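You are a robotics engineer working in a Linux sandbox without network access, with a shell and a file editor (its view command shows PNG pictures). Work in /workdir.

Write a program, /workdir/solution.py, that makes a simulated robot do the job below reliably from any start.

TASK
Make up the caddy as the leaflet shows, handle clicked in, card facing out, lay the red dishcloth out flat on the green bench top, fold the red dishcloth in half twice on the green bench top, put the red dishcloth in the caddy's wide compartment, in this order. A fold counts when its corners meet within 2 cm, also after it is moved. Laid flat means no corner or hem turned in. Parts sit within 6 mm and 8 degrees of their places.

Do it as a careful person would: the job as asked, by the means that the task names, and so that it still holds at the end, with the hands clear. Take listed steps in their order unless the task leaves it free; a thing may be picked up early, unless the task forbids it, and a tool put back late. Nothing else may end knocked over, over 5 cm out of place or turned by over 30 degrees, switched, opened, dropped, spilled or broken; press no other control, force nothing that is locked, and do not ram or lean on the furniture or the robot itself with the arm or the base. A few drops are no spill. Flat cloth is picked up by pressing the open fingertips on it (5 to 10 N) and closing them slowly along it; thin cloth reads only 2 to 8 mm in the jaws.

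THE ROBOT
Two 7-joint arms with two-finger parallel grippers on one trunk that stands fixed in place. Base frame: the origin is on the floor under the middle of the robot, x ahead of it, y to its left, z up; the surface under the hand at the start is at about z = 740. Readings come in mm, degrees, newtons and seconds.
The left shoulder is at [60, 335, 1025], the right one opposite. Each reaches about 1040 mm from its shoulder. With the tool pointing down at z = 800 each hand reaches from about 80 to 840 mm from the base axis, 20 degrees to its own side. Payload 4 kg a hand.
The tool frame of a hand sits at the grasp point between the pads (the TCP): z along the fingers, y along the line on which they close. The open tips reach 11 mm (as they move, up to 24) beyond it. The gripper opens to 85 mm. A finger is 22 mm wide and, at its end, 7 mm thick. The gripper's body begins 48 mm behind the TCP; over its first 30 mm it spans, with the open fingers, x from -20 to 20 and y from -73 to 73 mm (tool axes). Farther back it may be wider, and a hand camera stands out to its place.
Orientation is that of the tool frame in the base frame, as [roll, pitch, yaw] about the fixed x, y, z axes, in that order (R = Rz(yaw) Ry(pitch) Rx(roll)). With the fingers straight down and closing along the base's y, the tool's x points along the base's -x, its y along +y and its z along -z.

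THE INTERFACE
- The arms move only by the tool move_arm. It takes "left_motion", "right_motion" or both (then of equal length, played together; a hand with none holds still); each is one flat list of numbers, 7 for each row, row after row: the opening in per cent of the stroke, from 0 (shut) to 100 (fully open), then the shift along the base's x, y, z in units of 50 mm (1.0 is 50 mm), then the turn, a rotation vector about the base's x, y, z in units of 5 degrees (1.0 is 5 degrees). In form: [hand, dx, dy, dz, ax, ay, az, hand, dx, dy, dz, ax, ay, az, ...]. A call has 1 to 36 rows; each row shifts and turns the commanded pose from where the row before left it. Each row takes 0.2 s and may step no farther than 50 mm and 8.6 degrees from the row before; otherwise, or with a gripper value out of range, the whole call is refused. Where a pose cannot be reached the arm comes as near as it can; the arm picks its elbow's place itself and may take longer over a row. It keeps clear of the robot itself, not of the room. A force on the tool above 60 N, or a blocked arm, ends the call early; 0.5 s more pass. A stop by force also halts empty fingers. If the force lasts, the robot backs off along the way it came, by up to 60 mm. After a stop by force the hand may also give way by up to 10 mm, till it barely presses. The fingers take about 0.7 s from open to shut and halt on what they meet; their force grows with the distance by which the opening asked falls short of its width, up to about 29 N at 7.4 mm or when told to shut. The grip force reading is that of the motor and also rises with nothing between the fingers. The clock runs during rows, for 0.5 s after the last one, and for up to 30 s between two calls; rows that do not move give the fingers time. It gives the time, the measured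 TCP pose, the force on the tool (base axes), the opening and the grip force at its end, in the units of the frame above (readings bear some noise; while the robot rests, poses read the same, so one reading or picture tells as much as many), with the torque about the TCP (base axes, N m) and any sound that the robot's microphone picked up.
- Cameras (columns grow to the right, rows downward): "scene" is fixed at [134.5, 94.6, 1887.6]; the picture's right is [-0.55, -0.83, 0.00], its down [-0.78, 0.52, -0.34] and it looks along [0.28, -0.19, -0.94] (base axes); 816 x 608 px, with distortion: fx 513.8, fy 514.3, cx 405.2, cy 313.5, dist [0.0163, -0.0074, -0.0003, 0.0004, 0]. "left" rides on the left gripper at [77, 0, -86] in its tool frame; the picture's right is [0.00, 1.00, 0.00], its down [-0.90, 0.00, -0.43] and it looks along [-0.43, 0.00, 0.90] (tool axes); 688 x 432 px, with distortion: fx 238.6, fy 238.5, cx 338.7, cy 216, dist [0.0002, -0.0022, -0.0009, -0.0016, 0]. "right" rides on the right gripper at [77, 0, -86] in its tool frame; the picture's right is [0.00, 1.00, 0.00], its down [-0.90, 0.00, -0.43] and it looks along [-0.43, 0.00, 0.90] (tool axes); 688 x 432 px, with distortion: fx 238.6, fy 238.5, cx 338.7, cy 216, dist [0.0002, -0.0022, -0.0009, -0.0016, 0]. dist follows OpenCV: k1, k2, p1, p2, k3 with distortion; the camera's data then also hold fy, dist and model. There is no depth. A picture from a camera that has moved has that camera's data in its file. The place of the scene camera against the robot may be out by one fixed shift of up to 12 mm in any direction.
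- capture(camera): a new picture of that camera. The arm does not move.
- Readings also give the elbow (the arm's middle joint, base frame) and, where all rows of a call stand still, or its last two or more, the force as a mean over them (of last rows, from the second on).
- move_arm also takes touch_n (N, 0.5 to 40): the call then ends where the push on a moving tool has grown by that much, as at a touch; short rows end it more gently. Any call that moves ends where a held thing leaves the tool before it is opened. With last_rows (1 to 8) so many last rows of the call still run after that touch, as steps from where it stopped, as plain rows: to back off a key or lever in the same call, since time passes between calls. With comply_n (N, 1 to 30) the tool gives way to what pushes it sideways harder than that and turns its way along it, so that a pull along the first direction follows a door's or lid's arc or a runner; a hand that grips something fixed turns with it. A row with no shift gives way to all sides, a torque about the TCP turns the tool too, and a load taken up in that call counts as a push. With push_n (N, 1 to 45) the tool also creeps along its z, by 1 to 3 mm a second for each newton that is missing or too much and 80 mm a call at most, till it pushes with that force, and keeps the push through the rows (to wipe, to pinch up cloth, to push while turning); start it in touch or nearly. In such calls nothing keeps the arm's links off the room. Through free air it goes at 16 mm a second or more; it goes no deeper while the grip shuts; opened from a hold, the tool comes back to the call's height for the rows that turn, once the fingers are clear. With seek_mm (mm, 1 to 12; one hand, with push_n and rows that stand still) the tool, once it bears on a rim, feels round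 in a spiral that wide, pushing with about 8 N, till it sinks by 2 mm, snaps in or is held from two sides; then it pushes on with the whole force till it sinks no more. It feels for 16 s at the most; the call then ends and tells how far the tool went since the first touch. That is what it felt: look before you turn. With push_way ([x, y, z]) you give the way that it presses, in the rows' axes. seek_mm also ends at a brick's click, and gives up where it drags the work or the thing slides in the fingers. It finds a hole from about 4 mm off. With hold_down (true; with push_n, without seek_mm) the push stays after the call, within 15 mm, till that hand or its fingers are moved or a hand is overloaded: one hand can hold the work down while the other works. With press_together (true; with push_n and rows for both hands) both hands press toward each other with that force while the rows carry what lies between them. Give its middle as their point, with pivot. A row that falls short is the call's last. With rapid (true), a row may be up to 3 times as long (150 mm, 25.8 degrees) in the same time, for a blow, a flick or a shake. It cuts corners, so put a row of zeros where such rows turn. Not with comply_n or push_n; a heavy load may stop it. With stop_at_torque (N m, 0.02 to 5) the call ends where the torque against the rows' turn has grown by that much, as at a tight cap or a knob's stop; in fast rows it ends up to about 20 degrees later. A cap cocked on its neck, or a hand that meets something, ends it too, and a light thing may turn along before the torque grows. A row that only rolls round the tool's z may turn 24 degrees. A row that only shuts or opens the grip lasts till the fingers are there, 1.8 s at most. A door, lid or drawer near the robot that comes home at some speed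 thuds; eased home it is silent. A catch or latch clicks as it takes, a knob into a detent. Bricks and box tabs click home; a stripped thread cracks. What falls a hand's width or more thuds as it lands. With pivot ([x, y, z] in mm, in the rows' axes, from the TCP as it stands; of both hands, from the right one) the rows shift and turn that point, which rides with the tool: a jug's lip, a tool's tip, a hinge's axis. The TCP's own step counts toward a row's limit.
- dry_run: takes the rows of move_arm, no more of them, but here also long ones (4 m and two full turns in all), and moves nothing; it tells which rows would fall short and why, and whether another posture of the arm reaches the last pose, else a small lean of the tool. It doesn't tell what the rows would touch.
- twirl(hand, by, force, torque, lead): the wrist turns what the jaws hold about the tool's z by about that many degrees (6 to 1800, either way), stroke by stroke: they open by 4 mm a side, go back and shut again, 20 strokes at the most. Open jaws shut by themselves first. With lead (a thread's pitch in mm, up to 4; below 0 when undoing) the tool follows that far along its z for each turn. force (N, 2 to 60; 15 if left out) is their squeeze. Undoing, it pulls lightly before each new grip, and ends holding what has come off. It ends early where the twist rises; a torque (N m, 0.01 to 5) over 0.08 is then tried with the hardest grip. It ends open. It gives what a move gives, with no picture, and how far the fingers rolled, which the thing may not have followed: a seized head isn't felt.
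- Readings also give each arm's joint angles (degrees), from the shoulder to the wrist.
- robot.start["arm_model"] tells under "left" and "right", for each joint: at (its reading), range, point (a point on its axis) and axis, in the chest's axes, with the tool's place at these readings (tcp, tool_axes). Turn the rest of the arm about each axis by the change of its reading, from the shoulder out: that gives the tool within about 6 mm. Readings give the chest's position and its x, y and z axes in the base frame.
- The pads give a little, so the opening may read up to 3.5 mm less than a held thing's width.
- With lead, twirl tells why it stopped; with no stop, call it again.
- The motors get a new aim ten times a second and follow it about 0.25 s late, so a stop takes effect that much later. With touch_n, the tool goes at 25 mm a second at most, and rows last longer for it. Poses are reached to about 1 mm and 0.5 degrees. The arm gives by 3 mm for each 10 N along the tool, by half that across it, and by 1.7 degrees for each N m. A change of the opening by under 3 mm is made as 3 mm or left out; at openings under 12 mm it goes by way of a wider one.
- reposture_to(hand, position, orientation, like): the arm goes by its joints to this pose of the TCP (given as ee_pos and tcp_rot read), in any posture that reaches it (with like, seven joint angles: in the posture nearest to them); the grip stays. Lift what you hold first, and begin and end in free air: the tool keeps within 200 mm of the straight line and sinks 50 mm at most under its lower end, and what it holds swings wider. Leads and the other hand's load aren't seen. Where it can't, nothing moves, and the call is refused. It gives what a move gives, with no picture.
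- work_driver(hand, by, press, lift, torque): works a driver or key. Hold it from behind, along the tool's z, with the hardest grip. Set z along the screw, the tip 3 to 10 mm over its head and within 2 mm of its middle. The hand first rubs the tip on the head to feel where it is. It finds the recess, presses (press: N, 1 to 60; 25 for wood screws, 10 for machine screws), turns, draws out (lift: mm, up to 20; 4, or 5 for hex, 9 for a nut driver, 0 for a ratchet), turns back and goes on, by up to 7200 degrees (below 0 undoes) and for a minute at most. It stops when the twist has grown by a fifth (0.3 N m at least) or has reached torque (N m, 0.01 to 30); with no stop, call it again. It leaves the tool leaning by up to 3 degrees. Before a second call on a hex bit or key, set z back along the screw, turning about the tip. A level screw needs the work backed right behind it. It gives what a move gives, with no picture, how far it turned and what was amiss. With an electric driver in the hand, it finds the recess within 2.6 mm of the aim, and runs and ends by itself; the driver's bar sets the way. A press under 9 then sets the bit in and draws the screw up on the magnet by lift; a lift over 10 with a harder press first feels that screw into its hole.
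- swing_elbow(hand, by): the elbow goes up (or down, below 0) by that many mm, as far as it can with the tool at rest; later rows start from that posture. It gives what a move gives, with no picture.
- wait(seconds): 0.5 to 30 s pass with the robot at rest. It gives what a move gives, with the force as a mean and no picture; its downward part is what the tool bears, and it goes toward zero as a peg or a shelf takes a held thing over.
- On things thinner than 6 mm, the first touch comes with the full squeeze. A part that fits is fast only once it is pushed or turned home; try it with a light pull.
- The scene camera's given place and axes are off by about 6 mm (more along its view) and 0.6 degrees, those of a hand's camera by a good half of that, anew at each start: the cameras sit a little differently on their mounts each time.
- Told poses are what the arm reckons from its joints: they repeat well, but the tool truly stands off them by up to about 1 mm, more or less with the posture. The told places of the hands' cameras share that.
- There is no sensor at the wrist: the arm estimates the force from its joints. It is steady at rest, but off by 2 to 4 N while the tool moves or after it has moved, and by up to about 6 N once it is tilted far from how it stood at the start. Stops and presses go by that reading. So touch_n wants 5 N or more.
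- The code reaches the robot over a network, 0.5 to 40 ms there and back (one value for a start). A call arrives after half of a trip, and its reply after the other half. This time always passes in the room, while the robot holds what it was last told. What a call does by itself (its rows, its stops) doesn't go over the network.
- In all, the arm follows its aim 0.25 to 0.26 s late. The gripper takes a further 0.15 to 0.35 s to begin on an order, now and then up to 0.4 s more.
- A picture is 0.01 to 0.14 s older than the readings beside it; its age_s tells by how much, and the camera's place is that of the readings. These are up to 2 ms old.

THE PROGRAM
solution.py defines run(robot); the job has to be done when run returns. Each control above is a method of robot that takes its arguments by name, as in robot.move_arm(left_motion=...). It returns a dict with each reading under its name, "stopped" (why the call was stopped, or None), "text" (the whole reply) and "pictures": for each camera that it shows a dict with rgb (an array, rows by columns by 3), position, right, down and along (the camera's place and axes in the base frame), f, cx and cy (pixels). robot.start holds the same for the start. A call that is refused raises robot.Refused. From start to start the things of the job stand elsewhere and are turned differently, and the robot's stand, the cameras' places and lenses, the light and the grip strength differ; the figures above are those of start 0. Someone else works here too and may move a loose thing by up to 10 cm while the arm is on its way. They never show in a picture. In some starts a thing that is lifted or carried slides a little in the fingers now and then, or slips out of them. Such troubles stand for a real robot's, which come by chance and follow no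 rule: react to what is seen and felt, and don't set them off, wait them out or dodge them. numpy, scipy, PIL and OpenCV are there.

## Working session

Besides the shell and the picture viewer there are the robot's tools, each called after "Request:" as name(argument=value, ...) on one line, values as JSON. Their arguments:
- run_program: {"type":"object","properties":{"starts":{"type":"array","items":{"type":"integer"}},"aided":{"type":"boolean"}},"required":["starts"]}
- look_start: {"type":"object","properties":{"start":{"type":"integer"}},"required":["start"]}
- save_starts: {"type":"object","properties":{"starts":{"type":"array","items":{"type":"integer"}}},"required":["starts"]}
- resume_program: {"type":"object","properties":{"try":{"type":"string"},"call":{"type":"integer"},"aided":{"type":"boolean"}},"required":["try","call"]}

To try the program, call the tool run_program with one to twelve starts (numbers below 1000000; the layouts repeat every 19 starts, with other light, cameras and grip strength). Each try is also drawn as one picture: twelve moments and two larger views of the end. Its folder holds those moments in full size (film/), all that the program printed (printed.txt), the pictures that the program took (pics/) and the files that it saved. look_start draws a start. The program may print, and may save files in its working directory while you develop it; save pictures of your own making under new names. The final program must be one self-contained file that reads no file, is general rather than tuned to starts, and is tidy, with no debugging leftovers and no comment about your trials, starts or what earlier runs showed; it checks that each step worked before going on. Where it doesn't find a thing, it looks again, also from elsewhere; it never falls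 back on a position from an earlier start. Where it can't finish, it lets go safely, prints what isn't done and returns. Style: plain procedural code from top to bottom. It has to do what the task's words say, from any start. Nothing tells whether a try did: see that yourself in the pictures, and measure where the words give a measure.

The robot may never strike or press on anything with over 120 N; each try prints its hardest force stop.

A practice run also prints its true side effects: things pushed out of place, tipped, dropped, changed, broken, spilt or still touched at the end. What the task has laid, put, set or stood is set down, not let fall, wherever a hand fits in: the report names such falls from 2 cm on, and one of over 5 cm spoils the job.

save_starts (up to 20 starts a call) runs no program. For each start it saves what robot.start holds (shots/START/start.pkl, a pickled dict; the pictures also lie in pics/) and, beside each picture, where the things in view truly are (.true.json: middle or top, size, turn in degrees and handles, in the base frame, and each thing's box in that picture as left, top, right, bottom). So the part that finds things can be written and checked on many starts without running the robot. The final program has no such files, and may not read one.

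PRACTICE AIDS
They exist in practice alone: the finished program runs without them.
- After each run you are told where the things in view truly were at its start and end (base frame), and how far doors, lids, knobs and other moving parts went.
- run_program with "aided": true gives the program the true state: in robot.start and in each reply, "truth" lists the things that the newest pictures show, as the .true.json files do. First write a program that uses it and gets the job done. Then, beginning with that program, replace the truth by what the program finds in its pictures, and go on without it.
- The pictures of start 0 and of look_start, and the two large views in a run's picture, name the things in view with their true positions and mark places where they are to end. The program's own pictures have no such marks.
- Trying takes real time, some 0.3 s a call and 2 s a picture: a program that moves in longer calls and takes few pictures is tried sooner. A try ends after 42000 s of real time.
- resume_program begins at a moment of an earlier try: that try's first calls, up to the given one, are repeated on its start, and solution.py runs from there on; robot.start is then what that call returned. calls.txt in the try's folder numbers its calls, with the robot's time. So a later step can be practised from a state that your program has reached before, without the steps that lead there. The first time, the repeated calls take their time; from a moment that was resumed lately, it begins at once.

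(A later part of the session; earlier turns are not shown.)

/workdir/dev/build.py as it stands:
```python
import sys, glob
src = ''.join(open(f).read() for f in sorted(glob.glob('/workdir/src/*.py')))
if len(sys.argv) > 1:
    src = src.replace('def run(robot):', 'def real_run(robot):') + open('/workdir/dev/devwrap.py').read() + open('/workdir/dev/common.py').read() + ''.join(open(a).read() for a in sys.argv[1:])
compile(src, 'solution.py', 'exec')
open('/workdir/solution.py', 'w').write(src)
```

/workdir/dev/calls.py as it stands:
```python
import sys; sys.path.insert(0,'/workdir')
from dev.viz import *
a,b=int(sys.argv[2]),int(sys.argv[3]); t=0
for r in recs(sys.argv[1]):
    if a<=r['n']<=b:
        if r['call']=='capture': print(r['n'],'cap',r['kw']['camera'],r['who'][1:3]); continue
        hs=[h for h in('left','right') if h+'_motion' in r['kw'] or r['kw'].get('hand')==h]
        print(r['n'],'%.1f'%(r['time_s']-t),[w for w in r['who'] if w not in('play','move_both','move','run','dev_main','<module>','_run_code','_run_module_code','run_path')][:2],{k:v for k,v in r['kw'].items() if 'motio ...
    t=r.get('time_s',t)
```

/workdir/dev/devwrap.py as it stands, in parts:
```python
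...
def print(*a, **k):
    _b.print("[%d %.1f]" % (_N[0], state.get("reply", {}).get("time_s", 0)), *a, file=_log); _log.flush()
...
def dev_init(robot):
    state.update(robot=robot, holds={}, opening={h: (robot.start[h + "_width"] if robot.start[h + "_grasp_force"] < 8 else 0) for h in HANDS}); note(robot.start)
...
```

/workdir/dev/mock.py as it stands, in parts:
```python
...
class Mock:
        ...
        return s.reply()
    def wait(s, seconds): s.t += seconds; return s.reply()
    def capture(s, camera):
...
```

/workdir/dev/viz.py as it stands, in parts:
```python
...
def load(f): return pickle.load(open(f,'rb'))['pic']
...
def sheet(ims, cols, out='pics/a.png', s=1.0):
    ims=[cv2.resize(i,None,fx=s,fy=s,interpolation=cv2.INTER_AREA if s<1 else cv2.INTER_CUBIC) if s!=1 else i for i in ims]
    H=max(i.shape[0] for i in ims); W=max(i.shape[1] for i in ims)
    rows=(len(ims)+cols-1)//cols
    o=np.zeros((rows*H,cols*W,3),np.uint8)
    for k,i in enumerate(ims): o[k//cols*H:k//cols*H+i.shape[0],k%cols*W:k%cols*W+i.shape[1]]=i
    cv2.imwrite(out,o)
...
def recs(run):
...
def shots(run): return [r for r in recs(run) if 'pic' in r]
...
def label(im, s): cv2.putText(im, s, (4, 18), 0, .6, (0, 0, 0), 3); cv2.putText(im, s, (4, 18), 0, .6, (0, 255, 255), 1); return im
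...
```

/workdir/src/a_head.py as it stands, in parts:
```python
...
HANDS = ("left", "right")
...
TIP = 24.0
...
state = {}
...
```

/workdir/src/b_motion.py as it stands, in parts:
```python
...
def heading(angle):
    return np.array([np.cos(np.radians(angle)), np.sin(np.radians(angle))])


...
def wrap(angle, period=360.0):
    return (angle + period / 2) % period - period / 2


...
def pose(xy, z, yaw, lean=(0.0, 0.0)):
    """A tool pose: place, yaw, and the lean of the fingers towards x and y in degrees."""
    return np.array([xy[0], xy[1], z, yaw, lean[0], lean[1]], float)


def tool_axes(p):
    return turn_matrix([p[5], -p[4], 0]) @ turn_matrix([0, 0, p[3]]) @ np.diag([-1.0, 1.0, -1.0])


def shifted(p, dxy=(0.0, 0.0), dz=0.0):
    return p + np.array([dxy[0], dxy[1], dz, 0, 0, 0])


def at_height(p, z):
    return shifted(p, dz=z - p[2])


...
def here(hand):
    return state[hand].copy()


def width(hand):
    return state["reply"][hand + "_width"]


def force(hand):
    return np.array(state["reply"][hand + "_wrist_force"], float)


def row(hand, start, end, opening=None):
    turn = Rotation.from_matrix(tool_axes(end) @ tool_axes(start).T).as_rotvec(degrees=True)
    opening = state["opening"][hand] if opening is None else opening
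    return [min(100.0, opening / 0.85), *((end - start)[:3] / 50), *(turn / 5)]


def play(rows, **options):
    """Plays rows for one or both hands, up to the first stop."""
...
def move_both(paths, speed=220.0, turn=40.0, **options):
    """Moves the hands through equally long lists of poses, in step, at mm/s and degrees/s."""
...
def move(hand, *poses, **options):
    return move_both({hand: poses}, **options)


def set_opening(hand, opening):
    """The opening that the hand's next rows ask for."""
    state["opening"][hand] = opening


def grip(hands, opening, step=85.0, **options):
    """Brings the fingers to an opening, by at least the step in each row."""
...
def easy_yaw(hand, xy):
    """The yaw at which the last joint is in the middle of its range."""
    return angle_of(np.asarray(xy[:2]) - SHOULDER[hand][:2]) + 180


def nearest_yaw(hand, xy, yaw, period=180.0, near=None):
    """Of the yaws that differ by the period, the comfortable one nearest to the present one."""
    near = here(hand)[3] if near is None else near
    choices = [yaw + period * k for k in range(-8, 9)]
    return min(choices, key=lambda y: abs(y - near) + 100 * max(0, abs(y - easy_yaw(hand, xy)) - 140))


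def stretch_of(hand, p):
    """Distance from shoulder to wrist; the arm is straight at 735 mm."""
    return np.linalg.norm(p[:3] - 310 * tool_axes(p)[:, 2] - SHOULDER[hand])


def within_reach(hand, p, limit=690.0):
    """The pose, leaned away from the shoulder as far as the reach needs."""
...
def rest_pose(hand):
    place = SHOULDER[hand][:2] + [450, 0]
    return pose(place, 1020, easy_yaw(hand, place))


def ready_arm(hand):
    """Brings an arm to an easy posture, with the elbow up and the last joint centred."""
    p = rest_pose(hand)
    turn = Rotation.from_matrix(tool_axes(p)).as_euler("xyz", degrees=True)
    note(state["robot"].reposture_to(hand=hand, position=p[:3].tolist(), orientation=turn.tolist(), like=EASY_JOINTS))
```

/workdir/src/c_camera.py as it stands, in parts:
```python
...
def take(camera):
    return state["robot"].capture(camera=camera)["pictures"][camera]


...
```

View /workdir/start0/pics/000_scene.png

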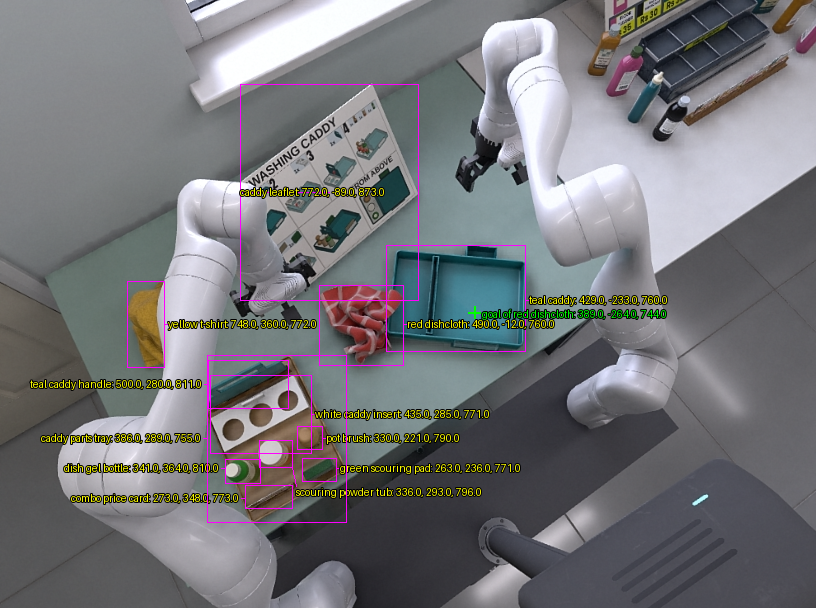

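```bash
cd /workdir
python - <<'E'
import json,numpy as np
from dev.viz import *
for i in range(19):
    T={}
    for c in ['scene','left','right']:
        for t in json.load(open(f'shots/{i}/pics/000_{c}.true.json'))['things']: T[t['name']]=t
    b=T['green bench top']['top']; c=T.get('teal caddy'); h=T.get('red dishcloth'); t=T.get('caddy parts tray'); l=T.get('caddy leaflet')
    hc=np.array(h['corners']) if h else np.zeros((4,3))
    print(i,'front',b[0]-395,'by',b[1],'caddy',c and (c['centre'][:2],c['yaw']),'heap x',hc[:,0].min(),hc[:,0].max(),'y',hc[:,1].min(),hc[:,1].max(),'tray',t and (t['centre'][:2],t['yaw']),'leaf',l and (l['centre'][:2],l['yaw']))
sheet([bgr(load(f'runs/003_start2/{n}.pkl')) for n in ['t0','t2','t5','c0']],2)
E
```

```text
0 front 225.0 by -35.0 caddy ([429.0, -233.0], -129.0) heap x 402.0 607.0 y -99.0 45.0 tray ([386.0, 289.0], -94.0) leaf ([772.0, -89.0], -80.0)
1 front 225.0 by -35.0 caddy ([415.0, -329.0], -100.0) heap x 371.0 599.0 y -2.0 102.0 tray ([380.0, 270.0], -90.0) leaf ([739.0, -46.0], -105.0)
2 front 275.0 by 65.0 caddy ([476.0, -231.0], 64.0) heap x 449.0 642.0 y 24.0 155.0 tray ([455.0, 375.0], -97.0) leaf None
3 front 225.0 by 65.0 caddy ([438.0, -163.0], 178.0) heap x 340.0 523.0 y -35.0 123.0 tray ([400.0, 402.0], -87.0) leaf ([773.0, 38.0], -102.0)
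4 front 225.0 by 65.0 caddy ([465.0, -222.0], -50.0) heap x 344.0 512.0 y -45.0 153.0 tray ([405.0, 384.0], -86.0) leaf None
5 front 225.0 by 65.0 caddy ([413.0, -153.0], 89.0) heap x 374.0 547.0 y 4.0 146.0 tray ([396.0, 401.0], -79.0) leaf ([743.0, 17.0], -107.0)
6 front 225.0 by 65.0 caddy ([437.0, -378.0], -128.0) heap x 357.0 550.0 y -11.0 126.0 tray ([402.0, 391.0], -94.0) leaf ([694.0, 124.0], -89.0)
7 front 225.0 by 65.0 caddy ([451.0, -239.0], -149.0) heap x 417.0 603.0 y 39.0 197.0 tray ([412.0, 373.0], -95.0) leaf ([816.0, 27.0], -95.0)
8 front 325.0 by 115.0 caddy ([556.0, -203.0], -19.0) heap x 464.0 665.0 y 1.0 193.0 tray ([487.0, 455.0], -87.0) leaf None
9 front 225.0 by 65.0 caddy ([441.0, -133.0], -13.0) heap x 397.0 574.0 y -25.0 121.0 tray ([401.0, 364.0], -95.0) leaf ([800.0, 75.0], -103.0)
10 front 275.0 by 65.0 caddy ([525.0, -181.0], -88.0) heap x 406.0 593.0 y -37.0 113.0 tray ([443.0, 396.0], -96.0) leaf ([845.0, 15.0], -92.0)
11 front 225.0 by 115.0 caddy ([415.0, -249.0], 99.0) heap x 390.0 561.0 y 15.0 185.0 tray ([392.0, 449.0], -94.0) leaf ([706.0, 162.0], -95.0)
12 front 225.0 by 165.0 caddy ([444.0, -85.0], 73.0) heap x 445.0 638.0 y 63.0 251.0 tray ([389.0, 497.0], -84.0) leaf ([784.0, 92.0], -94.0)
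13 front 225.0 by 65.0 caddy ([419.0, -128.0], -13.0) heap x 423.0 629.0 y -60.0 99.0 tray ([410.0, 403.0], -87.0) leaf None
14 front 225.0 by 65.0 caddy ([471.0, -188.0], 79.0) heap x 391.0 572.0 y -12.0 143.0 tray ([398.0, 382.0], -89.0) leaf ([789.0, 90.0], -75.0)
15 front 225.0 by 65.0 caddy ([420.0, -199.0], 102.0) heap x 412.0 603.0 y 10.0 169.0 tray ([405.0, 373.0], -93.0) leaf ([765.0, 73.0], -94.0)
16 front 225.0 by -35.0 caddy ([463.0, -302.0], 116.0) heap x 395.0 579.0 y -116.0 33.0 tray ([398.0, 269.0], -96.0) leaf None
17 front 225.0 by 65.0 caddy ([468.0, -230.0], 26.0) heap x 357.0 543.0 y 58.0 220.0 tray ([404.0, 388.0], -84.0) leaf ([812.0, 9.0], -80.0)
18 front 225.0 by 65.0 caddy ([441.0, -238.0], -124.0) heap x 381.0 559.0 y -108.0 116.0 tray ([404.0, 392.0], -91.0) leaf ([777.0, 26.0], -85.0)
```

View /workdir/pics/a.png

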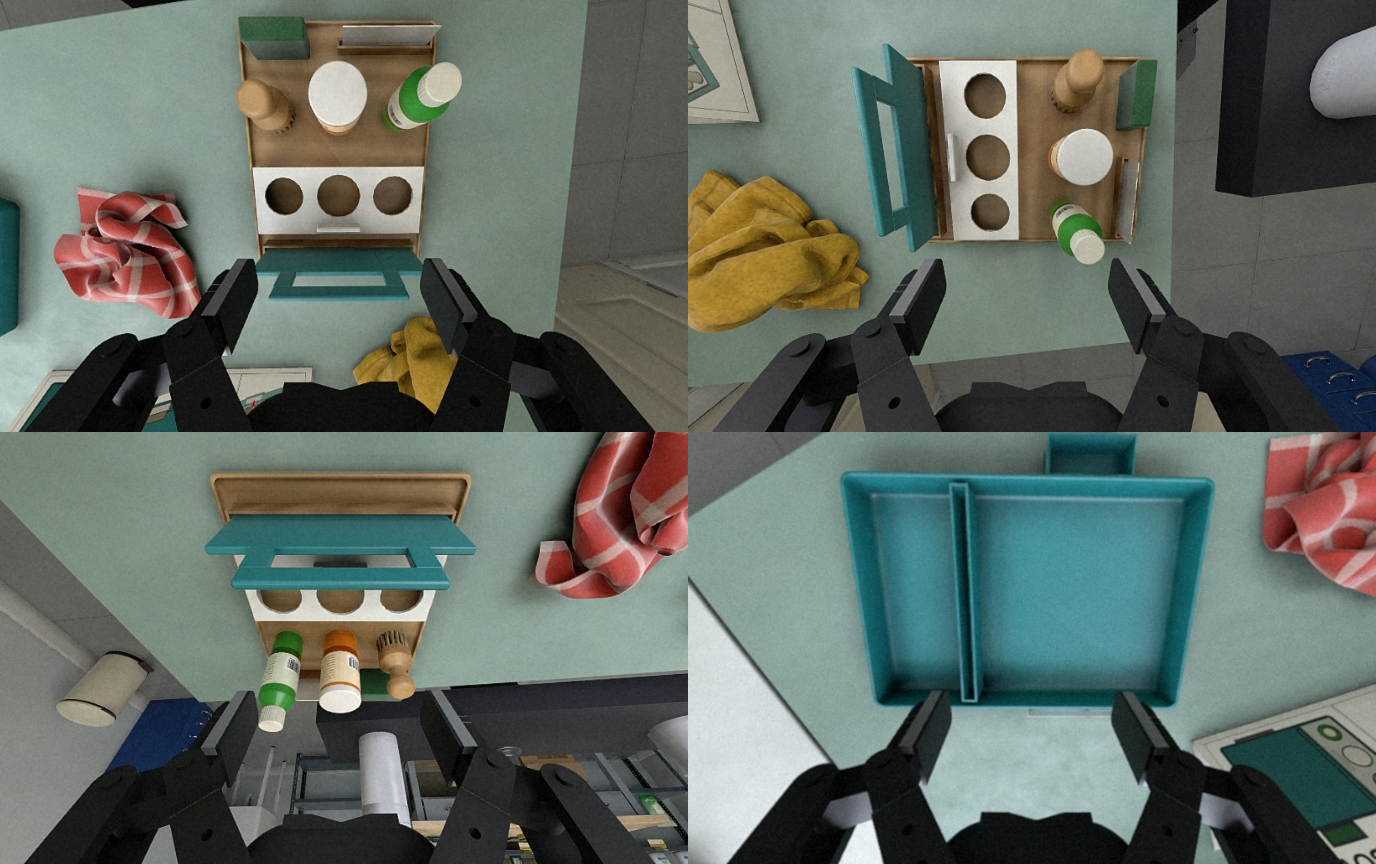

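```bash
cd /workdir
cat > dev/e16.py <<'E'
NAMES = {"insert": "white caddy insert", "handle": "teal caddy handle", "brush": "pot brush", "tub": "scouring powder tub", "bottle": "dish gel bottle", "card": "combo price card", "pad": "green scouring pad"}
PARTS = {
 "insert": dict(home=(-109.2, 0), tips=(29, 0, 33), turn=180, lean=15, width=50, rim=36),
 "handle": dict(home=(-58.4, 0), tips=(0, 0, 104), turn=270, lean=0, width=6, rim=36),
 "brush": dict(home=(-115.2, 64), tips=(0, 0, 60), turn=180, lean=0, width=30, rim=30),
 "tub": dict(home=(-115.2, 0), tips=(0, 0, 72), turn=180, lean=0, width=47, rim=30),
 "bottle": dict(home=(-115.2, -64), tips=(0, 0, 109), turn=180, lean=0, width=25, rim=30),
 "card": dict(home=(50, -108.5), tips=(0, 0, 40), turn=180, lean=0, width=1, rim=36),
 "pad": dict(home=(50, 120), tips=(0, 0, 36), turn=180, lean=0, width=20, rim=36)}
def on(place, xy): return place[:2] + xy[0] * heading(place[2]) + xy[1] * heading(place[2] + 90)
def tplace(name):
    t = T(name); return np.array([*t["centre"][:2], t["yaw"]], float)
def tcaddy():
    p = tplace("teal caddy"); p[:2] = on(p, (0, -12)); return p
def above(hand, xy, z, yaw): return within_reach(hand, pose(np.asarray(xy[:2]) + 77 * heading(yaw), z, yaw))
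def hold_pose(part, place, foot, lean):
    yaw = place[2] + part["turn"]; xy = on(place, part["tips"]); yaw = nearest_yaw("left", xy, yaw, 360, easy_yaw("left", xy))
    p = pose(xy, foot + part["tips"][2], yaw, -lean * heading(yaw)); p[:3] -= TIP * tool_axes(p)[:, 2]; return p
def slide_caddy(places, point, z, opening):
    h = "right"
    path = [p for a, b in zip(places, places[1:]) for p in np.linspace(a, b, 2 + int(abs(b[2] - a[2]) / 10))[1:]]
    off = min(range(-630, 631, 180), key=lambda o: max(abs(p[2] + o - easy_yaw(h, on(p, point))) for p in [places[0]] + path))
    g = pose(on(places[0], point), z, places[0][2] + off); set_opening(h, opening)
    move(h, at_height(g, 960), at_height(g, 812)); take(h); move(h, g, touch_n=10); grip(h, 0); print("caddy grip", width(h), force(h))
    for p in places[1:]:
        pass
    k = 0
    for part in np.array_split(np.array(path), min(4, len(path))):
        move(h, *[pose(on(p, point), z + 2, p[2] + off) for p in part], speed=120, turn=30)
        take(h); print("   slide", part[-1], tcaddy(), width(h), force(h), state["reply"][h + "_moment"])
    grip(h, opening); move(h, at_height(here(h), 960))
def dev_main(robot):
    dev_init(robot)
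    for h in HANDS: ready_arm(h)
    move_both({"left": [pose([400, 300], 1080, 180)], "right": [pose([430, -230], 1080, 180)]})
    take("left"); take("right"); take("scene")
    b = np.array(T("green bench top")["top"]); front = b[0] - 395
    c = tcaddy(); print("caddy", c)
    for dy in (0, 90):
        move("right", above("right", c[:2] + 50 * heading(180 + dy), 1000, 180 + dy)); take("right")
    edge = np.array(T("red dishcloth")["corners"])[:, 1].min()
    goal = np.array([front + 145, edge - 25 - 155, c[2] + wrap(-90 - c[2])])
    mid = np.array([front + 155, min(c[1], edge - 215), c[2]])
    slide_caddy([c, np.array([c[0], mid[1], c[2]]), mid, np.array([*mid[:2], goal[2]]), goal], (-58.4, 0), 780, 40)
    move("right", pose([420, -560], 1020, 150))
    for yaw, z in ((0, 960), (90, 960), (180, 960), (250, 960), (130, 900), (130, 1040)):
        move("left", above("left", goal[:2] + 40 * heading(yaw), z, yaw)); take("left")
    caddy = tcaddy(); print("caddy", caddy)
    for name, part in PARTS.items():
        print("=====", name)
        goal = np.append(on(caddy, part["home"]), caddy[2])
        lean = next(a for a in range(part["lean"], 40) if stretch_of("left", at_height(hold_pose(part, goal, 744, a), 958)) < 700)
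        place = tplace(NAMES[name]); g = hold_pose(part, place, 746, lean)
        set_opening("left", 85)
        move("left", at_height(here("left"), 958), above("left", place, 940, g[3])); take("left")
        place = tplace(NAMES[name]); g = hold_pose(part, place, 746, lean); print(place, "lean", lean)
        set_opening("left", min(85, part["width"] + 22))
        move("left", at_height(g, 940), shifted(g, dz=35)); take("left")
        move("left", g, touch_n=8); print("down", here("left") - g, force("left"))
        grip("left", 0, 85); print("grip", width("left"), force("left")); take("left")
        move("left", shifted(g, dz=35), speed=60); move("left", at_height(g, 958)); print("lifted", width("left"), force("left")); take("left")
        p = hold_pose(part, goal, 744, lean)
        move("left", at_height(p, 958), shifted(p, dz=part["rim"] + 25)); take("left"); print("hover", width("left"), force("left"), T(NAMES[name]), goal)
        caddy = tcaddy(); goal = np.append(on(caddy, part["home"]), caddy[2]); p = hold_pose(part, goal, 744, lean)
        move("left", shifted(p, dz=part["rim"] + 6))
        r = move("left", shifted(p, dz=-2), speed=15, touch_n=6); print("in", here("left") - p, force("left"), r["text"][-200:])
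        if here("left")[2] - p[2] > 20:
            r = play({"left": [row("left", p, p)] * 10}, push_n=8, seek_mm=5, push_way=[0, 0, -1]); print("seek", here("left") - p, force("left"), r["text"])
            r = move("left", at_height(here("left"), p[2] - 2), speed=15, touch_n=6); print("in", here("left") - p, force("left"))
        if name == "handle":
            for n in (15, 30, 45):
                r = play({"left": [row("left", p, p)] * 8}, push_n=n); print("push", n, here("left") - p, force("left"), r["text"] if n == 15 else [k for k in r["text"].split("\n") if "lick" in k or "sound" in k]); take("left"); print(T(NAMES[name]))
            move("left", shifted(p, dz=0), speed=30)
        take("left")
        grip("left", part["width"] + 14); move("left", shifted(here("left"), dz=30), speed=80); move("left", at_height(here("left"), 958)); take("left")
        print("placed", T(NAMES[name]), goal, tcaddy())
    set_opening("left", 85); move("left", above("left", caddy[:2] - 40 * heading(0), 1000, 180)); take("left"); take("scene")
    move("left", rest_pose("left"))
    c = tcaddy(); c[2] = wrap(c[2]); goal = np.array([front + 165, max(b[1] - 600 + 135, -450), 0])
    mid = np.array([front + 155, min(c[1] - 40, goal[1] + 70), c[2]])
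    slide_caddy([c, mid, np.array([*mid[:2], 0]), goal], (50, 121), 768, 85)
    move("right", above("right", goal[:2] - 40 * heading(0), 1000, 180)); take("right"); print("end", tcaddy(), goal)
E
python dev/build.py dev/e16.py && sed -i 's/    def wait(s, seconds)/    def reposture_to(s, hand, position, orientation, like=None):\n        s.p[hand] = np.array(position); s.R[hand] = Rot.from_euler("xyz", orientation, degrees=True).as_matrix(); s.yaw[hand] = 180.; return s.reply()\n    def wait(s, seconds)/' dev/mock.py && python dev/mock.py 3 8
```

```text
[37 43.7] Traceback (most recent call last):
  File "/workdir/solution.py", line 464, in run
    try: dev_main(_Proxy(robot))
         ~~~~~~~~^^^^^^^^^^^^^^^
  File "/workdir/solution.py", line 556, in dev_main
    lean = next(a for a in range(part["lean"], 40) if stretch_of("left", at_height(hold_pose(part, goal, 744, a), 958)) < 700)
StopIteration

EXC /workdir/solution.py", line 464, in run
    try: dev_main(_Proxy(robot))
         ~~~~~~~~^^^^^^^^^^^^^^^
  File "/workdir/solution.py", line 556, in dev_main
    lean = next(a for a in range(part["lean"], 40) if stretch_of("left", at_height(hold_pose(part, goal, 744, a), 958)) < 700)
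StopIteration

sim time 43.699999999999996
```

```bash
cd /workdir && sed -i 's/lean = next(a for a in range(part\["lean"\], 40) if \(.*\) < 700)/lean = next((a for a in range(part["lean"], 40) if \1 < 700), 30)/' dev/e16.py && python dev/build.py dev/e16.py && python dev/mock.py 10 8
```

```text
[172 173.2] in [ 0.  0. -2. -0. -0.  0.] [0. 0. 0.] 
[177 175.9] placed {'name': 'green scouring pad', 'centre': [319.0, 347.0, 771.0], 'size': [62.0, 20.0, 50.0], 'yaw': -96.0, 'tilt': 0, 'foot_top_z': [746.0, 796.0]} [ 634.7 -227.2  -88. ] [ 513.  -18
[185 186.6] caddy grip 2.5 [0. 0. 0.]
[187 189.5]    slide [ 430.  -330.   -68.4] [ 513.  -181.4  -88. ] 2.5 [0. 0. 0.] [0, 0, 0]
[189 191.2]    slide [ 430.  -330.   -39.1] [ 513.  -181.4  -88. ] 2.5 [0. 0. 0.] [0, 0, 0]
[191 192.9]    slide [ 430.  -330.    -9.8] [ 513.  -181.4  -88. ] 2.5 [0. 0. 0.] [0, 0, 0]
[193 194.4]    slide [ 440. -400.    0.] [ 513.  -181.4  -88. ] 2.5 [0. 0. 0.] [0, 0, 0]
[197 199.5] end [ 513.  -181.4  -88. ] [ 440. -400.    0.]
sim time 199.49999999999986
/workdir/dev/mock.py:49: RuntimeWarning: invalid value encountered in cast
  cv2.fillPoly(im, [project(p, q).astype(np.int32)], (200, 70, 70)); p['rgb'] = im
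```

Request:
run_program(starts=[3,8,12,18], aided=true)

```text
start 3: the program ran to its end; ended at 124 s after 80 calls; force stops 0; side effects: caddy handle is still touched; picture: runs/021_start3/film.png
truly, at the start (base frame, mm): teal caddy middle [438.0, -163.0, 760.0], turned 178.0 degrees; white caddy insert middle [450.0, 404.0, 771.0], turned 3.0 degrees; dish gel bottle middle [347.0, 471.0, 810.0], turned -87.0 degrees; scouring powder tub middle [351.0, 399.0, 796.0], turned -87.0 degrees; pot brush middle [354.0, 327.0, 790.0], turned -87.0 degrees; combo price card middle [281.0, 446.0, 773.0], turned -87.0 degrees; green scouring pad middle [286.0, 334.0, 771.0], turned -87.0 degrees; teal caddy handle middle [515.0, 408.0, 811.0], turned 3.0 degrees; red dishcloth middle [417.0, 52.0, 758.0], its own corners [[378.0, 103.0, 741.0], [349.0, -29.0, 742.0], [440.0, -38.0, 787.0], [492.0, 121.0, 741.0]], 34% lying open; green bench top top [620.0, 65.0, 740.0], turned 90.0 degrees; caddy's wide compartment top [388.0, -150.0, 744.0], turned 178.0 degrees; caddy parts tray middle [400.0, 402.0, 755.0], turned -87.0 degrees; caddy leaflet middle [773.0, 38.0, 873.0], turned -102.0 degrees
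truly, at the end (base frame, mm): teal caddy middle [384.0, -212.0, 761.0], turned -90.0 degrees; white caddy insert middle [373.0, -106.0, 770.0], turned -90.0 degrees; dish gel bottle middle [347.0, 471.0, 810.0], turned -87.0 degrees; scouring powder tub middle [350.0, 399.0, 796.0], turned -87.0 degrees; pot brush middle [354.0, 327.0, 790.0], turned -87.0 degrees; combo price card middle [279.0, 446.0, 773.0], turned -87.0 degrees; green scouring pad middle [286.0, 334.0, 771.0], turned -87.0 degrees; teal caddy handle middle [373.0, -154.0, 810.0], turned -90.0 degrees; red dishcloth middle [417.0, 52.0, 758.0], its own corners [[378.0, 103.0, 741.0], [349.0, -29.0, 743.0], [429.0, -60.0, 740.0], [492.0, 121.0, 741.0]], 35% lying open; green bench top top [620.0, 65.0, 740.0], turned 90.0 degrees; caddy's wide compartment top [373.0, -262.0, 744.0], turned -90.0 degrees; trial toilet cleaner bottle middle [595.0, -844.0, 815.0], turned -70.0 degrees; caddy leaflet middle [773.0, 38.0, 873.0], turned -102.0 degrees; trial floor cleaner bottle middle [685.0, -850.0, 813.0], turned 70.0 degrees
EXC ^^^^^^^^^^^^^^^^^^^^^^^^^^^^^^^^^^^^^
  File "solution.py", line 154, in move
    return move_both({hand: poses}, **options)
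  File "solution.py", line 141, in move_both
    raise Trouble(f"the {hand} arm did not get where it was sent")
<run_path>.Trouble: the left arm did not get where it was sent

start 8: the program ran to its end; ended at 114 s after 77 calls; force stops 0; side effects: caddy handle is still touched; picture: runs/021_start8/film.png
truly, at the start (base frame, mm): teal caddy middle [556.0, -203.0, 760.0], turned -19.0 degrees; white caddy insert middle [537.0, 458.0, 771.0], turned 3.0 degrees; dish gel bottle middle [434.0, 524.0, 810.0], turned -87.0 degrees; scouring powder tub middle [437.0, 452.0, 796.0], turned -87.0 degrees; pot brush middle [441.0, 381.0, 790.0], turned -87.0 degrees; combo price card middle [368.0, 499.0, 773.0], turned -87.0 degrees; green scouring pad middle [373.0, 387.0, 771.0], turned -87.0 degrees; teal caddy handle middle [602.0, 461.0, 811.0], turned 3.0 degrees; red dishcloth middle [555.0, 116.0, 757.0], its own corners [[515.0, 171.0, 741.0], [501.0, 42.0, 747.0], [553.0, 1.0, 741.0], [657.0, 165.0, 741.0]], 31% lying open; green bench top top [720.0, 115.0, 740.0], turned 90.0 degrees; caddy's wide compartment top [600.0, -230.0, 744.0], turned -19.0 degrees; caddy parts tray middle [487.0, 455.0, 755.0], turned -87.0 degrees
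truly, at the end (base frame, mm): teal caddy middle [480.0, -170.0, 760.0], turned -89.0 degrees; white caddy insert middle [468.0, -65.0, 787.0], turned -90.0 degrees; dish gel bottle middle [434.0, 524.0, 810.0], turned -87.0 degrees; scouring powder tub middle [437.0, 452.0, 796.0], turned -87.0 degrees; pot brush middle [441.0, 381.0, 790.0], turned -87.0 degrees; combo price card middle [368.0, 499.0, 773.0], turned -87.0 degrees; green scouring pad middle [373.0, 387.0, 771.0], turned -87.0 degrees; teal caddy handle middle [467.0, -112.0, 809.0], turned -89.0 degrees; red dishcloth middle [555.0, 116.0, 757.0], its own corners [[515.0, 171.0, 741.0], [501.0, 42.0, 747.0], [553.0, 1.0, 741.0], [657.0, 165.0, 741.0]], 31% lying open; green bench top top [720.0, 115.0, 740.0], turned 90.0 degrees; caddy's wide compartment top [470.0, -220.0, 744.0], turned -89.0 degrees; trial disinfectant bottle middle [610.0, -805.0, 806.0], turned 40.0 degrees; trial toilet cleaner bottle middle [695.0, -794.0, 815.0], turned -70.0 degrees
EXC ~^^^^^^^^^^^^^^^^^^^^^^^^^^^^^^^^^^^^
  File "solution.py", line 154, in move
    return move_both({hand: poses}, **options)
  File "solution.py", line 141, in move_both
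    raise Trouble(f"the {hand} arm did not get where it was sent")
<run_path>.Trouble: the left arm did not get where it was sent

start 12: the program ran to its end; ended at 122 s after 80 calls; force stops 0; side effects: none; picture: runs/021_start12/film.png
truly, at the start (base frame, mm): teal caddy middle [444.0, -85.0, 760.0], turned 73.0 degrees; white caddy insert middle [439.0, 502.0, 771.0], turned 6.0 degrees; dish gel bottle middle [332.0, 563.0, 810.0], turned -84.0 degrees; scouring powder tub middle [340.0, 492.0, 796.0], turned -84.0 degrees; pot brush middle [347.0, 420.0, 790.0], turned -84.0 degrees; combo price card middle [268.0, 535.0, 773.0], turned -84.0 degrees; green scouring pad middle [278.0, 423.0, 771.0], turned -84.0 degrees; teal caddy handle middle [504.0, 509.0, 811.0], turned 6.0 degrees; red dishcloth middle [528.0, 168.0, 758.0], its own corners [[497.0, 221.0, 741.0], [464.0, 87.0, 745.0], [496.0, 63.0, 766.0], [634.0, 224.0, 741.0]], 32% lying open; green bench top top [620.0, 165.0, 740.0], turned 90.0 degrees; caddy's wide compartment top [470.0, -40.0, 744.0], turned 73.0 degrees; caddy leaflet middle [784.0, 92.0, 873.0], turned -94.0 degrees; caddy parts tray middle [389.0, 497.0, 755.0], turned -84.0 degrees
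truly, at the end (base frame, mm): teal caddy middle [383.0, -118.0, 760.0], turned -90.0 degrees; white caddy insert middle [372.0, -10.0, 769.0], turned -90.0 degrees; dish gel bottle middle [332.0, 563.0, 810.0], turned -84.0 degrees; scouring powder tub middle [340.0, 492.0, 796.0], turned -84.0 degrees; pot brush middle [347.0, 420.0, 790.0], turned -84.0 degrees; combo price card middle [268.0, 534.0, 773.0], turned -84.0 degrees; teal caddy handle middle [372.0, -60.0, 809.0], turned -90.0 degrees; red dishcloth middle [528.0, 168.0, 758.0], its own corners [[497.0, 221.0, 741.0], [464.0, 87.0, 745.0], [496.0, 60.0, 761.0], [634.0, 224.0, 741.0]], 32% lying open; green bench top top [620.0, 165.0, 740.0], turned 90.0 degrees; caddy's wide compartment top [372.0, -168.0, 744.0], turned -90.0 degrees; trial disinfectant bottle middle [510.0, -755.0, 806.0], turned 40.0 degrees; caddy leaflet middle [784.0, 92.0, 873.0], turned -94.0 degrees
EXC ^^^^^^^^^^^^^^^^^^^^^^^^^^^^^^^^^^^^^
  File "solution.py", line 154, in move
    return move_both({hand: poses}, **options)
  File "solution.py", line 141, in move_both
    raise Trouble(f"the {hand} arm did not get where it was sent")
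<run_path>.Trouble: the left arm did not get where it was sent

start 18: the program ran to its end; ended at 118 s after 80 calls; force stops 0; side effects: none; picture: runs/021_start18/film.png
truly, at the start (base frame, mm): teal caddy middle [441.0, -238.0, 760.0], turned -124.0 degrees; white caddy insert middle [454.0, 391.0, 771.0], turned -1.0 degrees; dish gel bottle middle [355.0, 465.0, 810.0], turned -91.0 degrees; scouring powder tub middle [354.0, 393.0, 796.0], turned -91.0 degrees; pot brush middle [352.0, 321.0, 790.0], turned -91.0 degrees; combo price card middle [287.0, 445.0, 773.0], turned -91.0 degrees; green scouring pad middle [284.0, 333.0, 771.0], turned -91.0 degrees; teal caddy handle middle [519.0, 390.0, 811.0], turned -1.0 degrees; red dishcloth middle [473.0, 18.0, 755.0], its own corners [[418.0, 80.0, 741.0], [413.0, -44.0, 778.0], [559.0, -108.0, 741.0], [544.0, 72.0, 741.0]], 38% lying open; green bench top top [620.0, 65.0, 740.0], turned 90.0 degrees; caddy's wide compartment top [404.0, -273.0, 744.0], turned -124.0 degrees; caddy parts tray middle [404.0, 392.0, 755.0], turned -91.0 degrees; caddy leaflet middle [777.0, 26.0, 873.0], turned -85.0 degrees
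truly, at the end (base frame, mm): teal caddy middle [383.0, -291.0, 760.0], turned -90.0 degrees; white caddy insert middle [371.0, -181.0, 769.0], turned -90.0 degrees; dish gel bottle middle [355.0, 465.0, 810.0], turned -91.0 degrees; scouring powder tub middle [354.0, 393.0, 796.0], turned -91.0 degrees; pot brush middle [352.0, 321.0, 790.0], turned -91.0 degrees; combo price card middle [288.0, 445.0, 773.0], turned -91.0 degrees; green scouring pad middle [285.0, 333.0, 771.0], turned -91.0 degrees; teal caddy handle middle [371.0, -233.0, 809.0], turned -90.0 degrees; red dishcloth middle [473.0, 18.0, 755.0], its own corners [[418.0, 80.0, 741.0], [409.0, -67.0, 758.0], [559.0, -108.0, 741.0], [544.0, 72.0, 741.0]], 39% lying open; green bench top top [620.0, 65.0, 740.0], turned 90.0 degrees; caddy's wide compartment top [371.0, -341.0, 744.0], turned -90.0 degrees; trial disinfectant bottle middle [510.0, -855.0, 806.0], turned 40.0 degrees; trial toilet cleaner bottle middle [595.0, -844.0, 815.0], turned -70.0 degrees; trial floor cleaner bottle middle [685.0, -850.0, 813.0], turned 70.0 degrees
EXC ^^^^^^^^^^^^^^^^^^^^^^^^^^^^^^^^^^^^^
  File "solution.py", line 154, in move
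    return move_both({hand: poses}, **options)
  File "solution.py", line 141, in move_both
    raise Trouble(f"the {hand} arm did not get where it was sent")
<run_path>.Trouble: the left arm did not get where it was sent
```

```bash
cd /workdir; grep -v '^  File\|^    [a-z~]\|^ *\^' runs/021_start3/log.txt | cut -c1-330; echo; grep -v '^  File\|^    [a-z~]\|^ *\^' runs/021_start8/log.txt | grep -A30 insert | cut -c1-260 | head -40; python dev/calls.py runs/021_start3 66 80
```

```text
[6 17.3] caddy [ 438.4 -151.   178. ]
[14 31.1] caddy grip 15.1 [ 1.9  0.  -0.8]
[16 34.0]    slide [ 380.  -250.   196.4] [ 381.7 -250.5 -164. ] 15.1 [-0.2 -0.2 -0.1] [0.14, -0.37, 0.1]
[18 36.5]    slide [ 380. -250.  224.] [ 380.7 -249.4 -136. ] 15.1 [ 0.9  0.6 -1.7] [0.04, -0.14, 0.02]
[20 38.3]    slide [ 380.  -250.   251.6] [ 380.7 -250.1 -109. ] 15.1 [ 1.9  0.5 -1.9] [0.12, 0.07, -0.24]
[22 40.1]    slide [ 370. -215.  270.] [ 372. -214.  -90.] 15.1 [ 0.   0.4 -2.7] [-0.06, -0.08, -0.03]
[37 64.8] caddy [ 372. -214.  -90.]
[37 64.8] ===== insert
[39 69.1] [450. 404.   3.] lean 15
[42 73.6] down [ 0.2  0.   0.2 -0.   0.1 -0.2] [-0.2  0.  -0.4]
[43 75.4] grip 50.0 [-0.5  0.1 -1. ]
[46 78.4] lifted 50.0 [-1.5  0.3 -1.3]
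[49 82.9] hover 50.0 [-0.5  0.4 -1.4] {'name': 'white caddy insert', 'centre': [372.0, -105.0, 831.0], 'size': [80.0, 196.0, 50.0], 'yaw': -90.0, 'tilt': 1, 'foot_top_z': [805.0, 857.0]} [ 372.  -104.8  -90. ]
[51 87.2] in [-0.4 -1.1  0.6  0.1 -0.1 -0. ] [-1.6  0.5  3.1] right_elbow: [178.0, -385.9, 1425.1]
left joints allow a turn about the tool's z of: [190.0, -270.0]
chest position: [-0.0, 0.0, 1024.8]
chest axes: [[1.0, 0.0, 0.0], [0.0, 1.0, 0.0], [0.0, 0.0, 1.0]]
[56 91.3] placed {'name': 'white caddy insert', 'centre': [372.0, -106.0, 770.0], 'size': [80.0, 196.0, 50.0], 'yaw': -90.0, 'tilt': 0, 'foot_top_z': [745.0, 795.0]} [ 372.  -104.8  -90. ] [ 372. -214.  -90.]
[56 91.3] ===== handle
[58 96.7] [515. 408.   3.] lean 0
[61 100.7] down [-0.3 -0.2 -0.5  0.  -0.1  0.3] [-0.9  0.4  0.1]
[62 102.0] grip 5.7 [-2.2  0.5 -0.8]
[65 104.2] lifted 5.7 [-0.3 -0.3 -1.1]
[68 108.5] hover 5.7 [-0.8 -0.1 -2.3] {'name': 'teal caddy handle', 'centre': [372.0, -154.0, 869.0], 'size': [6.0, 183.0, 130.0], 'yaw': -90.0, 'tilt': 0, 'foot_top_z': [804.0, 934.0]} [ 372.  -155.6  -90. ]
[70 113.2] in [-0.2 -0.6  0.5 -0.  -0.1  0.3] [-1.   0.3 -2.7] .0, 0.0], [0.0, 0.0, 1.0]]
heard: snap
stopped in row 16 (left hand): the force on the tool changed by as much as was asked; the commanded pose now lies on the row's line, as far along as the tool got
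[71 115.3] push 15 [-0.2 -2.6  0.2  0.   0.  -0. ] [-3.6  0.7 13.9] time_s: 115.3
left_ee_pos: [371.8, -158.2, 872.2]
left_tcp_rot: [180.0, 0.0, 0.0]
left_wrist_force: [-3.6, 0.7, 13.9]
left_mean force: [-3.02, 0.96, 12.03]
left_moment: [0.19, -0.11, 0.0]
left_width: 6.1
left_grasp_force: 38.6
left_joint angles: [59.8, 45.0, 4.9, 71.5, -4.0, 63.6, -54.6]
left_elbow: [215.0, 75.1, 1322.0]
right_ee_pos: [419.9, -560.2, 1019.5]
right_tcp_rot: [-179.9, 0.1, -30.0]
right_wrist_force: [1.0, 0.4, 0.7]
right_mean force: [0.81, 0.39, 0.79]
right_moment: [0.03, -0.1, 0.05]
right_width: 40.3
right_grasp_force: 0.1
right_joint angles: [-23.1, 17.8, 13.3, 90.4, -4.4, 72.5, 7.1]
right_elbow: [178.0, -385.9, 1425.1]
left joints allow a turn about the tool's z of: [270.0, -150.0]
chest position: [-0.2, 0.1, 1024.8]
chest axes: [[1.0, 0.0, 0.0002], [0.0, 1.0, -0.0001], [-0.0002, 0.0001, 1.0]]
[72 115.3] {'name': 'teal caddy handle', 'centre': [372.0, -158.0, 810.0], 'size': [6.0, 183.0, 130.0], 'yaw': -90.0, 'tilt': 0, 'foot_top_z': [745.0, 875.0]}
[73 117.5] push 30 [ 0.  -2.9 -0.2 -0.   0.  -0.3] [-5.   4.9 27.9] []
[74 117.5] {'name': 'teal caddy handle', 'centre': [372.0, -158.0, 809.0], 'size': [6.0, 183.0, 130.0], 'yaw': -90.0, 'tilt': 0, 'foot_top_z': [744.0, 874.0]}
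[75 119.7] push 45 [ 1.2 -7.8 -0.5 -0.1  0.4 -0.9] [-4.4  2.8 44.1] []
[76 119.7] {'name': 'teal caddy handle', 'centre': [373.0, -164.0, 809.0], 'size': [6.0, 183.0, 130.0], 'yaw': -90.0, 'tilt': 0, 'foot_top_z': [744.0, 874.0]}
[80 124.1] Traceback (most recent call last):
         ~~~~~~~~^^^^^^^^^^^^^^^
                                      ~~~~^^^^^^^^^^^^^^^^^^^^^^^^^^^^^^^^^^^^^^^^^^^^^^^^
<run_path>.Trouble: the left arm did not get where it was sent


[37 58.9] ===== insert
[39 63.2] [537. 458.   3.] lean 15
[42 67.7] down [-0.1  0.9 -0.2  0.3 -0.2  0.1] [2.5 0.8 2.2]
[43 69.5] grip 49.9 [1.9 0.8 4.6]
[46 72.1] lifted 49.9 [ 1.4  1.2 -1.1]
[49 75.8] hover 49.9 [ 1.8 -1.9 -1. ] {'name': 'white caddy insert', 'centre': [470.0, -70.0, 828.0], 'size': [80.0, 196.0, 50.0], 'yaw': -90.0, 'tilt': 0, 'foot_top_z': [803.0, 853.0]} [470.  -68.8 -90. ]
[51 79.6] in [ 1.   0.8 13.1  0.  -0.5  0.1] [ 1.8  1.8 -1.5] .0], [0.0, 1.0, 0.0], [0.0, 0.0, 1.0]]
stopped in row 13 (left hand): the force on the tool changed by as much as was asked; the commanded pose now lies on the row's line, as far along as the tool got
[56 83.7] placed {'name': 'white caddy insert', 'centre': [471.0, -66.0, 787.0], 'size': [80.0, 196.0, 50.0], 'yaw': -90.0, 'tilt': 19, 'foot_top_z': [746.0, 828.0]} [470.  -68.8 -90. ] [ 471.  -171.2  -89. ]
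[56 83.7] ===== handle
[58 90.4] [602. 461.   3.] lean 0
[61 93.6] down [-0.4 -0.2 -1.3  0.   0.   0. ] [ 1.6 -1.8 -0.2]
[62 94.9] grip 6.1 [ 2.2 -2.3 -0.6]
[65 97.1] lifted 6.1 [ 3.2  0.3 -3.2]
[68 101.5] hover 5.5 [ 2.4 -0.9 -0.9] {'name': 'teal caddy handle', 'centre': [469.0, -119.0, 869.0], 'size': [6.0, 183.0, 130.0], 'yaw': -90.0, 'tilt': 0, 'foot_top_z': [804.0, 934.0]} [ 470.  -119.6  -90. ]
[70 106.7] in [ 0.5  0.   1.   0.  -0.3 -0.2] [0.2 0.1 1.8] .0], [0.0, 1.0, 0.0], [0.0, 0.0, 1.0]]
stopped in row 15 (left hand): the force on the tool changed by as much as was asked; the commanded pose now lies on the row's line, as far along as the tool got
[71 108.8] push 15 [ 0.3 -0.4 -0.3  0.1 -0.2 -0.4] [-0.9  2.7 14.7] time_s: 108.8
left_ee_pos: [470.3, -113.2, 871.7]
left_tcp_rot: [179.6, 0.2, 1.1]
left_wrist_force: [-0.9, 2.7, 14.7]
left_mean force: [-0.84, 2.1, 12.08]
left_moment: [0.2, 0.28, 0.05]
left_width: 6.1
left_grasp_force: 21.4
left_joint angles: [49.0, 48.3, 4.5, 64.9, -4.1, 66.9, -45.4]
left_elbow: [269.9, 96.0, 1304.0]
right_ee_pos: [420.0, -559.7, 1019.8]
right_tcp_rot: [-179.7, 0.0, -30.2]
right_wrist_force: [1.0, -0.4, 0.5]
right_mean force: [0.96, -0.42, 0.53]
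right_moment: [0.14, 0.24, 0.14]
right_width: 39.7
right_grasp_force: 0.1
right_joint angles: [-9.7, 18.9, 32.0, 91.0, -10.6, 73.2, 13.3]
right_elbow: [196.0, -359.9, 1422.0]
left joints allow a turn about the tool's z of: [250.0, -150.0]
chest position: [-0.3, 0.2, 1024.7]
chest axes: [[1.0, 0.0, 0.0003], [0.0, 1.0, -0.0001], [-0.0003, 0.0001, 1.0]]
66 cap left ['dev_main', 'run']
67 4.3 [] {} l n15 [372.4, -154.2, 932.1] w5.7 F[-0.8, -0.1, -2.3] j 
68 cap left ['dev_main', 'run']
69 0.8 [] {} l n1 [371.6, -155.7, 915.6] w5.7 F[-1.1, 0.5, -2.5] j 
70 3.9 [] {'touch_n': 6} l n16 [371.8, -156.2, 872.5] w5.7 F[-1.0, 0.3, -2.7] j stopped in row 16 (left hand): the force on the to
71 2.1 ['_run_module_as_main'] {'push_n': 15} l n8 [371.8, -158.2, 872.2] w6.1 F[-3.6, 0.7, 13.9] j 
72 cap left ['dev_main', 'run']
73 2.2 ['_run_module_as_main'] {'push_n': 30} l n8 [372.0, -158.5, 871.8] w5.7 F[-5.0, 4.9, 27.9] j 
74 cap left ['dev_main', 'run']
75 2.2 ['_run_module_as_main'] {'push_n': 45} l n8 [373.2, -163.4, 871.5] w6.1 F[-4.4, 2.8, 44.1] j 
76 cap left ['dev_main', 'run']
77 1.0 [] {} l n2 [373.0, -162.7, 871.6] w6.1 F[-1.9, -9.9, 40.6] j 
78 cap left ['dev_main', 'run']
79 2.5 ['grip', '_run_module_as_main'] {} l n1 [373.0, -162.5, 872.0] w19.9 F[0.7, -1.2, -0.1] j 
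80 0.9 [] {} l n2 [370.4, -147.6, 868.9] w19.9 F[-0.6, -1.0, 0.2] j 
```

```bash
cd /workdir && cat > dev/pp.py <<'E'
"""pp.py run cols scale n1 n2 ...: whole pictures by call number"""
import sys; sys.path.insert(0,'/workdir')
from dev.viz import *
ns=[int(a) for a in sys.argv[4:]]
sheet([label(bgr(pic(r)),'%d %s'%(r['n'],r['kw']['camera'])) for r in shots(sys.argv[1]) if r['n'] in ns or not ns],int(sys.argv[2]),s=float(sys.argv[3]))
E
python dev/calls.py runs/021_start8 49 56; for s in 3 8 12 18; do python - <<E
from dev.viz import *
print([(r['n'],l) for r in recs('runs/021_start$s') for l in r['text'].split('\n') if 'heard' in l])
E
grep -h '] in \|placed\|] push' runs/021_start$s/log.txt | cut -c1-200; done; python dev/pp.py runs/021_start8 3 0.7 39 41 44 49 52 56
```

```text
49 cap left ['dev_main', 'run']
50 0.8 [] {} l n1 [470.4, -91.3, 842.0] w49.9 F[1.7, -2.3, 0.2] j 
51 3.0 [] {'touch_n': 6} l n15 [471.0, -90.8, 813.3] w49.9 F[1.8, 1.8, -1.5] j stopped in row 13 (left hand): the force on the to
52 cap left ['dev_main', 'run']
53 1.2 ['grip', '_run_module_as_main'] {} l n1 [471.1, -90.9, 813.4] w64.4 F[2.0, 1.6, -1.4] j 
54 1.0 [] {} l n2 [469.8, -91.2, 843.8] w64.4 F[1.6, -0.5, -1.1] j 
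55 1.9 [] {} l n3 [470.1, -91.6, 957.2] w64.4 F[3.0, -0.9, -0.5] j 
56 cap left ['dev_main', 'run']
[(70, 'heard: snap')]
[51 87.2] in [-0.4 -1.1  0.6  0.1 -0.1 -0. ] [-1.6  0.5  3.1] right_elbow: [178.0, -385.9, 1425.1]
[56 91.3] placed {'name': 'white caddy insert', 'centre': [372.0, -106.0, 770.0], 'size': [80.0, 196.0, 50.0], 'yaw': -90.0, 'tilt': 0, 'foot_top_z': [745.0, 795.0]} [ 372.  -104.8  -90. ] [ 372. -214
[70 113.2] in [-0.2 -0.6  0.5 -0.  -0.1  0.3] [-1.   0.3 -2.7] .0, 0.0], [0.0, 0.0, 1.0]]
[71 115.3] push 15 [-0.2 -2.6  0.2  0.   0.  -0. ] [-3.6  0.7 13.9] time_s: 115.3
[73 117.5] push 30 [ 0.  -2.9 -0.2 -0.   0.  -0.3] [-5.   4.9 27.9] []
[75 119.7] push 45 [ 1.2 -7.8 -0.5 -0.1  0.4 -0.9] [-4.4  2.8 44.1] []
[(71, 'heard: snap')]
[51 79.6] in [ 1.   0.8 13.1  0.  -0.5  0.1] [ 1.8  1.8 -1.5] .0], [0.0, 1.0, 0.0], [0.0, 0.0, 1.0]]
[56 83.7] placed {'name': 'white caddy insert', 'centre': [471.0, -66.0, 787.0], 'size': [80.0, 196.0, 50.0], 'yaw': -90.0, 'tilt': 19, 'foot_top_z': [746.0, 828.0]} [470.  -68.8 -90. ] [ 471.  -171.2
[70 106.7] in [ 0.5  0.   1.   0.  -0.3 -0.2] [0.2 0.1 1.8] .0], [0.0, 1.0, 0.0], [0.0, 0.0, 1.0]]
[71 108.8] push 15 [ 0.3 -0.4 -0.3  0.1 -0.2 -0.4] [-0.9  2.7 14.7] time_s: 108.8
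[73 111.0] push 30 [ 0.4 -0.5 -0.5  0.1  0.1 -0.6] [-5.   7.4 28.9] []
[75 113.1] push 45 [  3.8  -3.2 -19.5  -0.    0.7  -1.1] [-3.2  4.4 40.7] []
[(71, 'heard: snap')]
[51 86.0] in [ 0.7  0.3  0.1 -0.3  0.  -0. ] [1.1 0.7 3.7] right_elbow: [230.0, -324.9, 1410.0]
[56 90.1] placed {'name': 'white caddy insert', 'centre': [372.0, -9.0, 769.0], 'size': [80.0, 196.0, 50.0], 'yaw': -90.0, 'tilt': 0, 'foot_top_z': [744.0, 794.0]} [371.   -7.8 -90. ] [ 371. -117.  -9
[70 111.7] in [ 0.2 -0.7  1.1 -0.1 -0.1  0.2] [1.9 0.6 5.7] lbow: [228.9, -324.9, 1409.8]
[71 113.8] push 15 [ 0.8 -1.7  0.1 -0.2  0.1 -0. ] [-0.2  2.3 14.6] time_s: 113.8
[73 115.9] push 30 [ 0.9 -1.8  0.1 -0.2  0.1 -0.1] [-2.8  6.1 28.9] []
[75 118.0] push 45 [ 1.  -1.9 -0.1 -0.1  0.4 -0.3] [-5.8 10.  44.6] []
[(71, 'heard: snap')]
[51 84.0] in [ 0.3 -0.7 -0.1  0.1  0.1 -0.1] [0.  1.  0.9] 
[56 87.2] placed {'name': 'white caddy insert', 'centre': [370.0, -177.0, 769.0], 'size': [80.0, 196.0, 50.0], 'yaw': -90.0, 'tilt': 0, 'foot_top_z': [744.0, 794.0]} [ 369.  -177.8  -90. ] [ 369. -287
[70 107.9] in [-0.1 -0.4  0.8  0.2 -0.1 -0.2] [-1.3  1.9  1.6] .0], [0.0, 1.0, 0.0], [0.0, 0.0, 1.0]]
[71 110.0] push 15 [ 0.1 -1.  -0.4  0.2 -0.2 -0.3] [-3.3  5.3 14.8] time_s: 110.0
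[73 112.1] push 30 [ 0.6 -1.8 -0.5  0.2 -0.1 -0.6] [-5.1  9.6 29.1] []
[75 114.3] push 45 [ 1.2 -3.4 -1.2  0.2  0.7 -1. ] [-5.8 12.9 43.6] []
```

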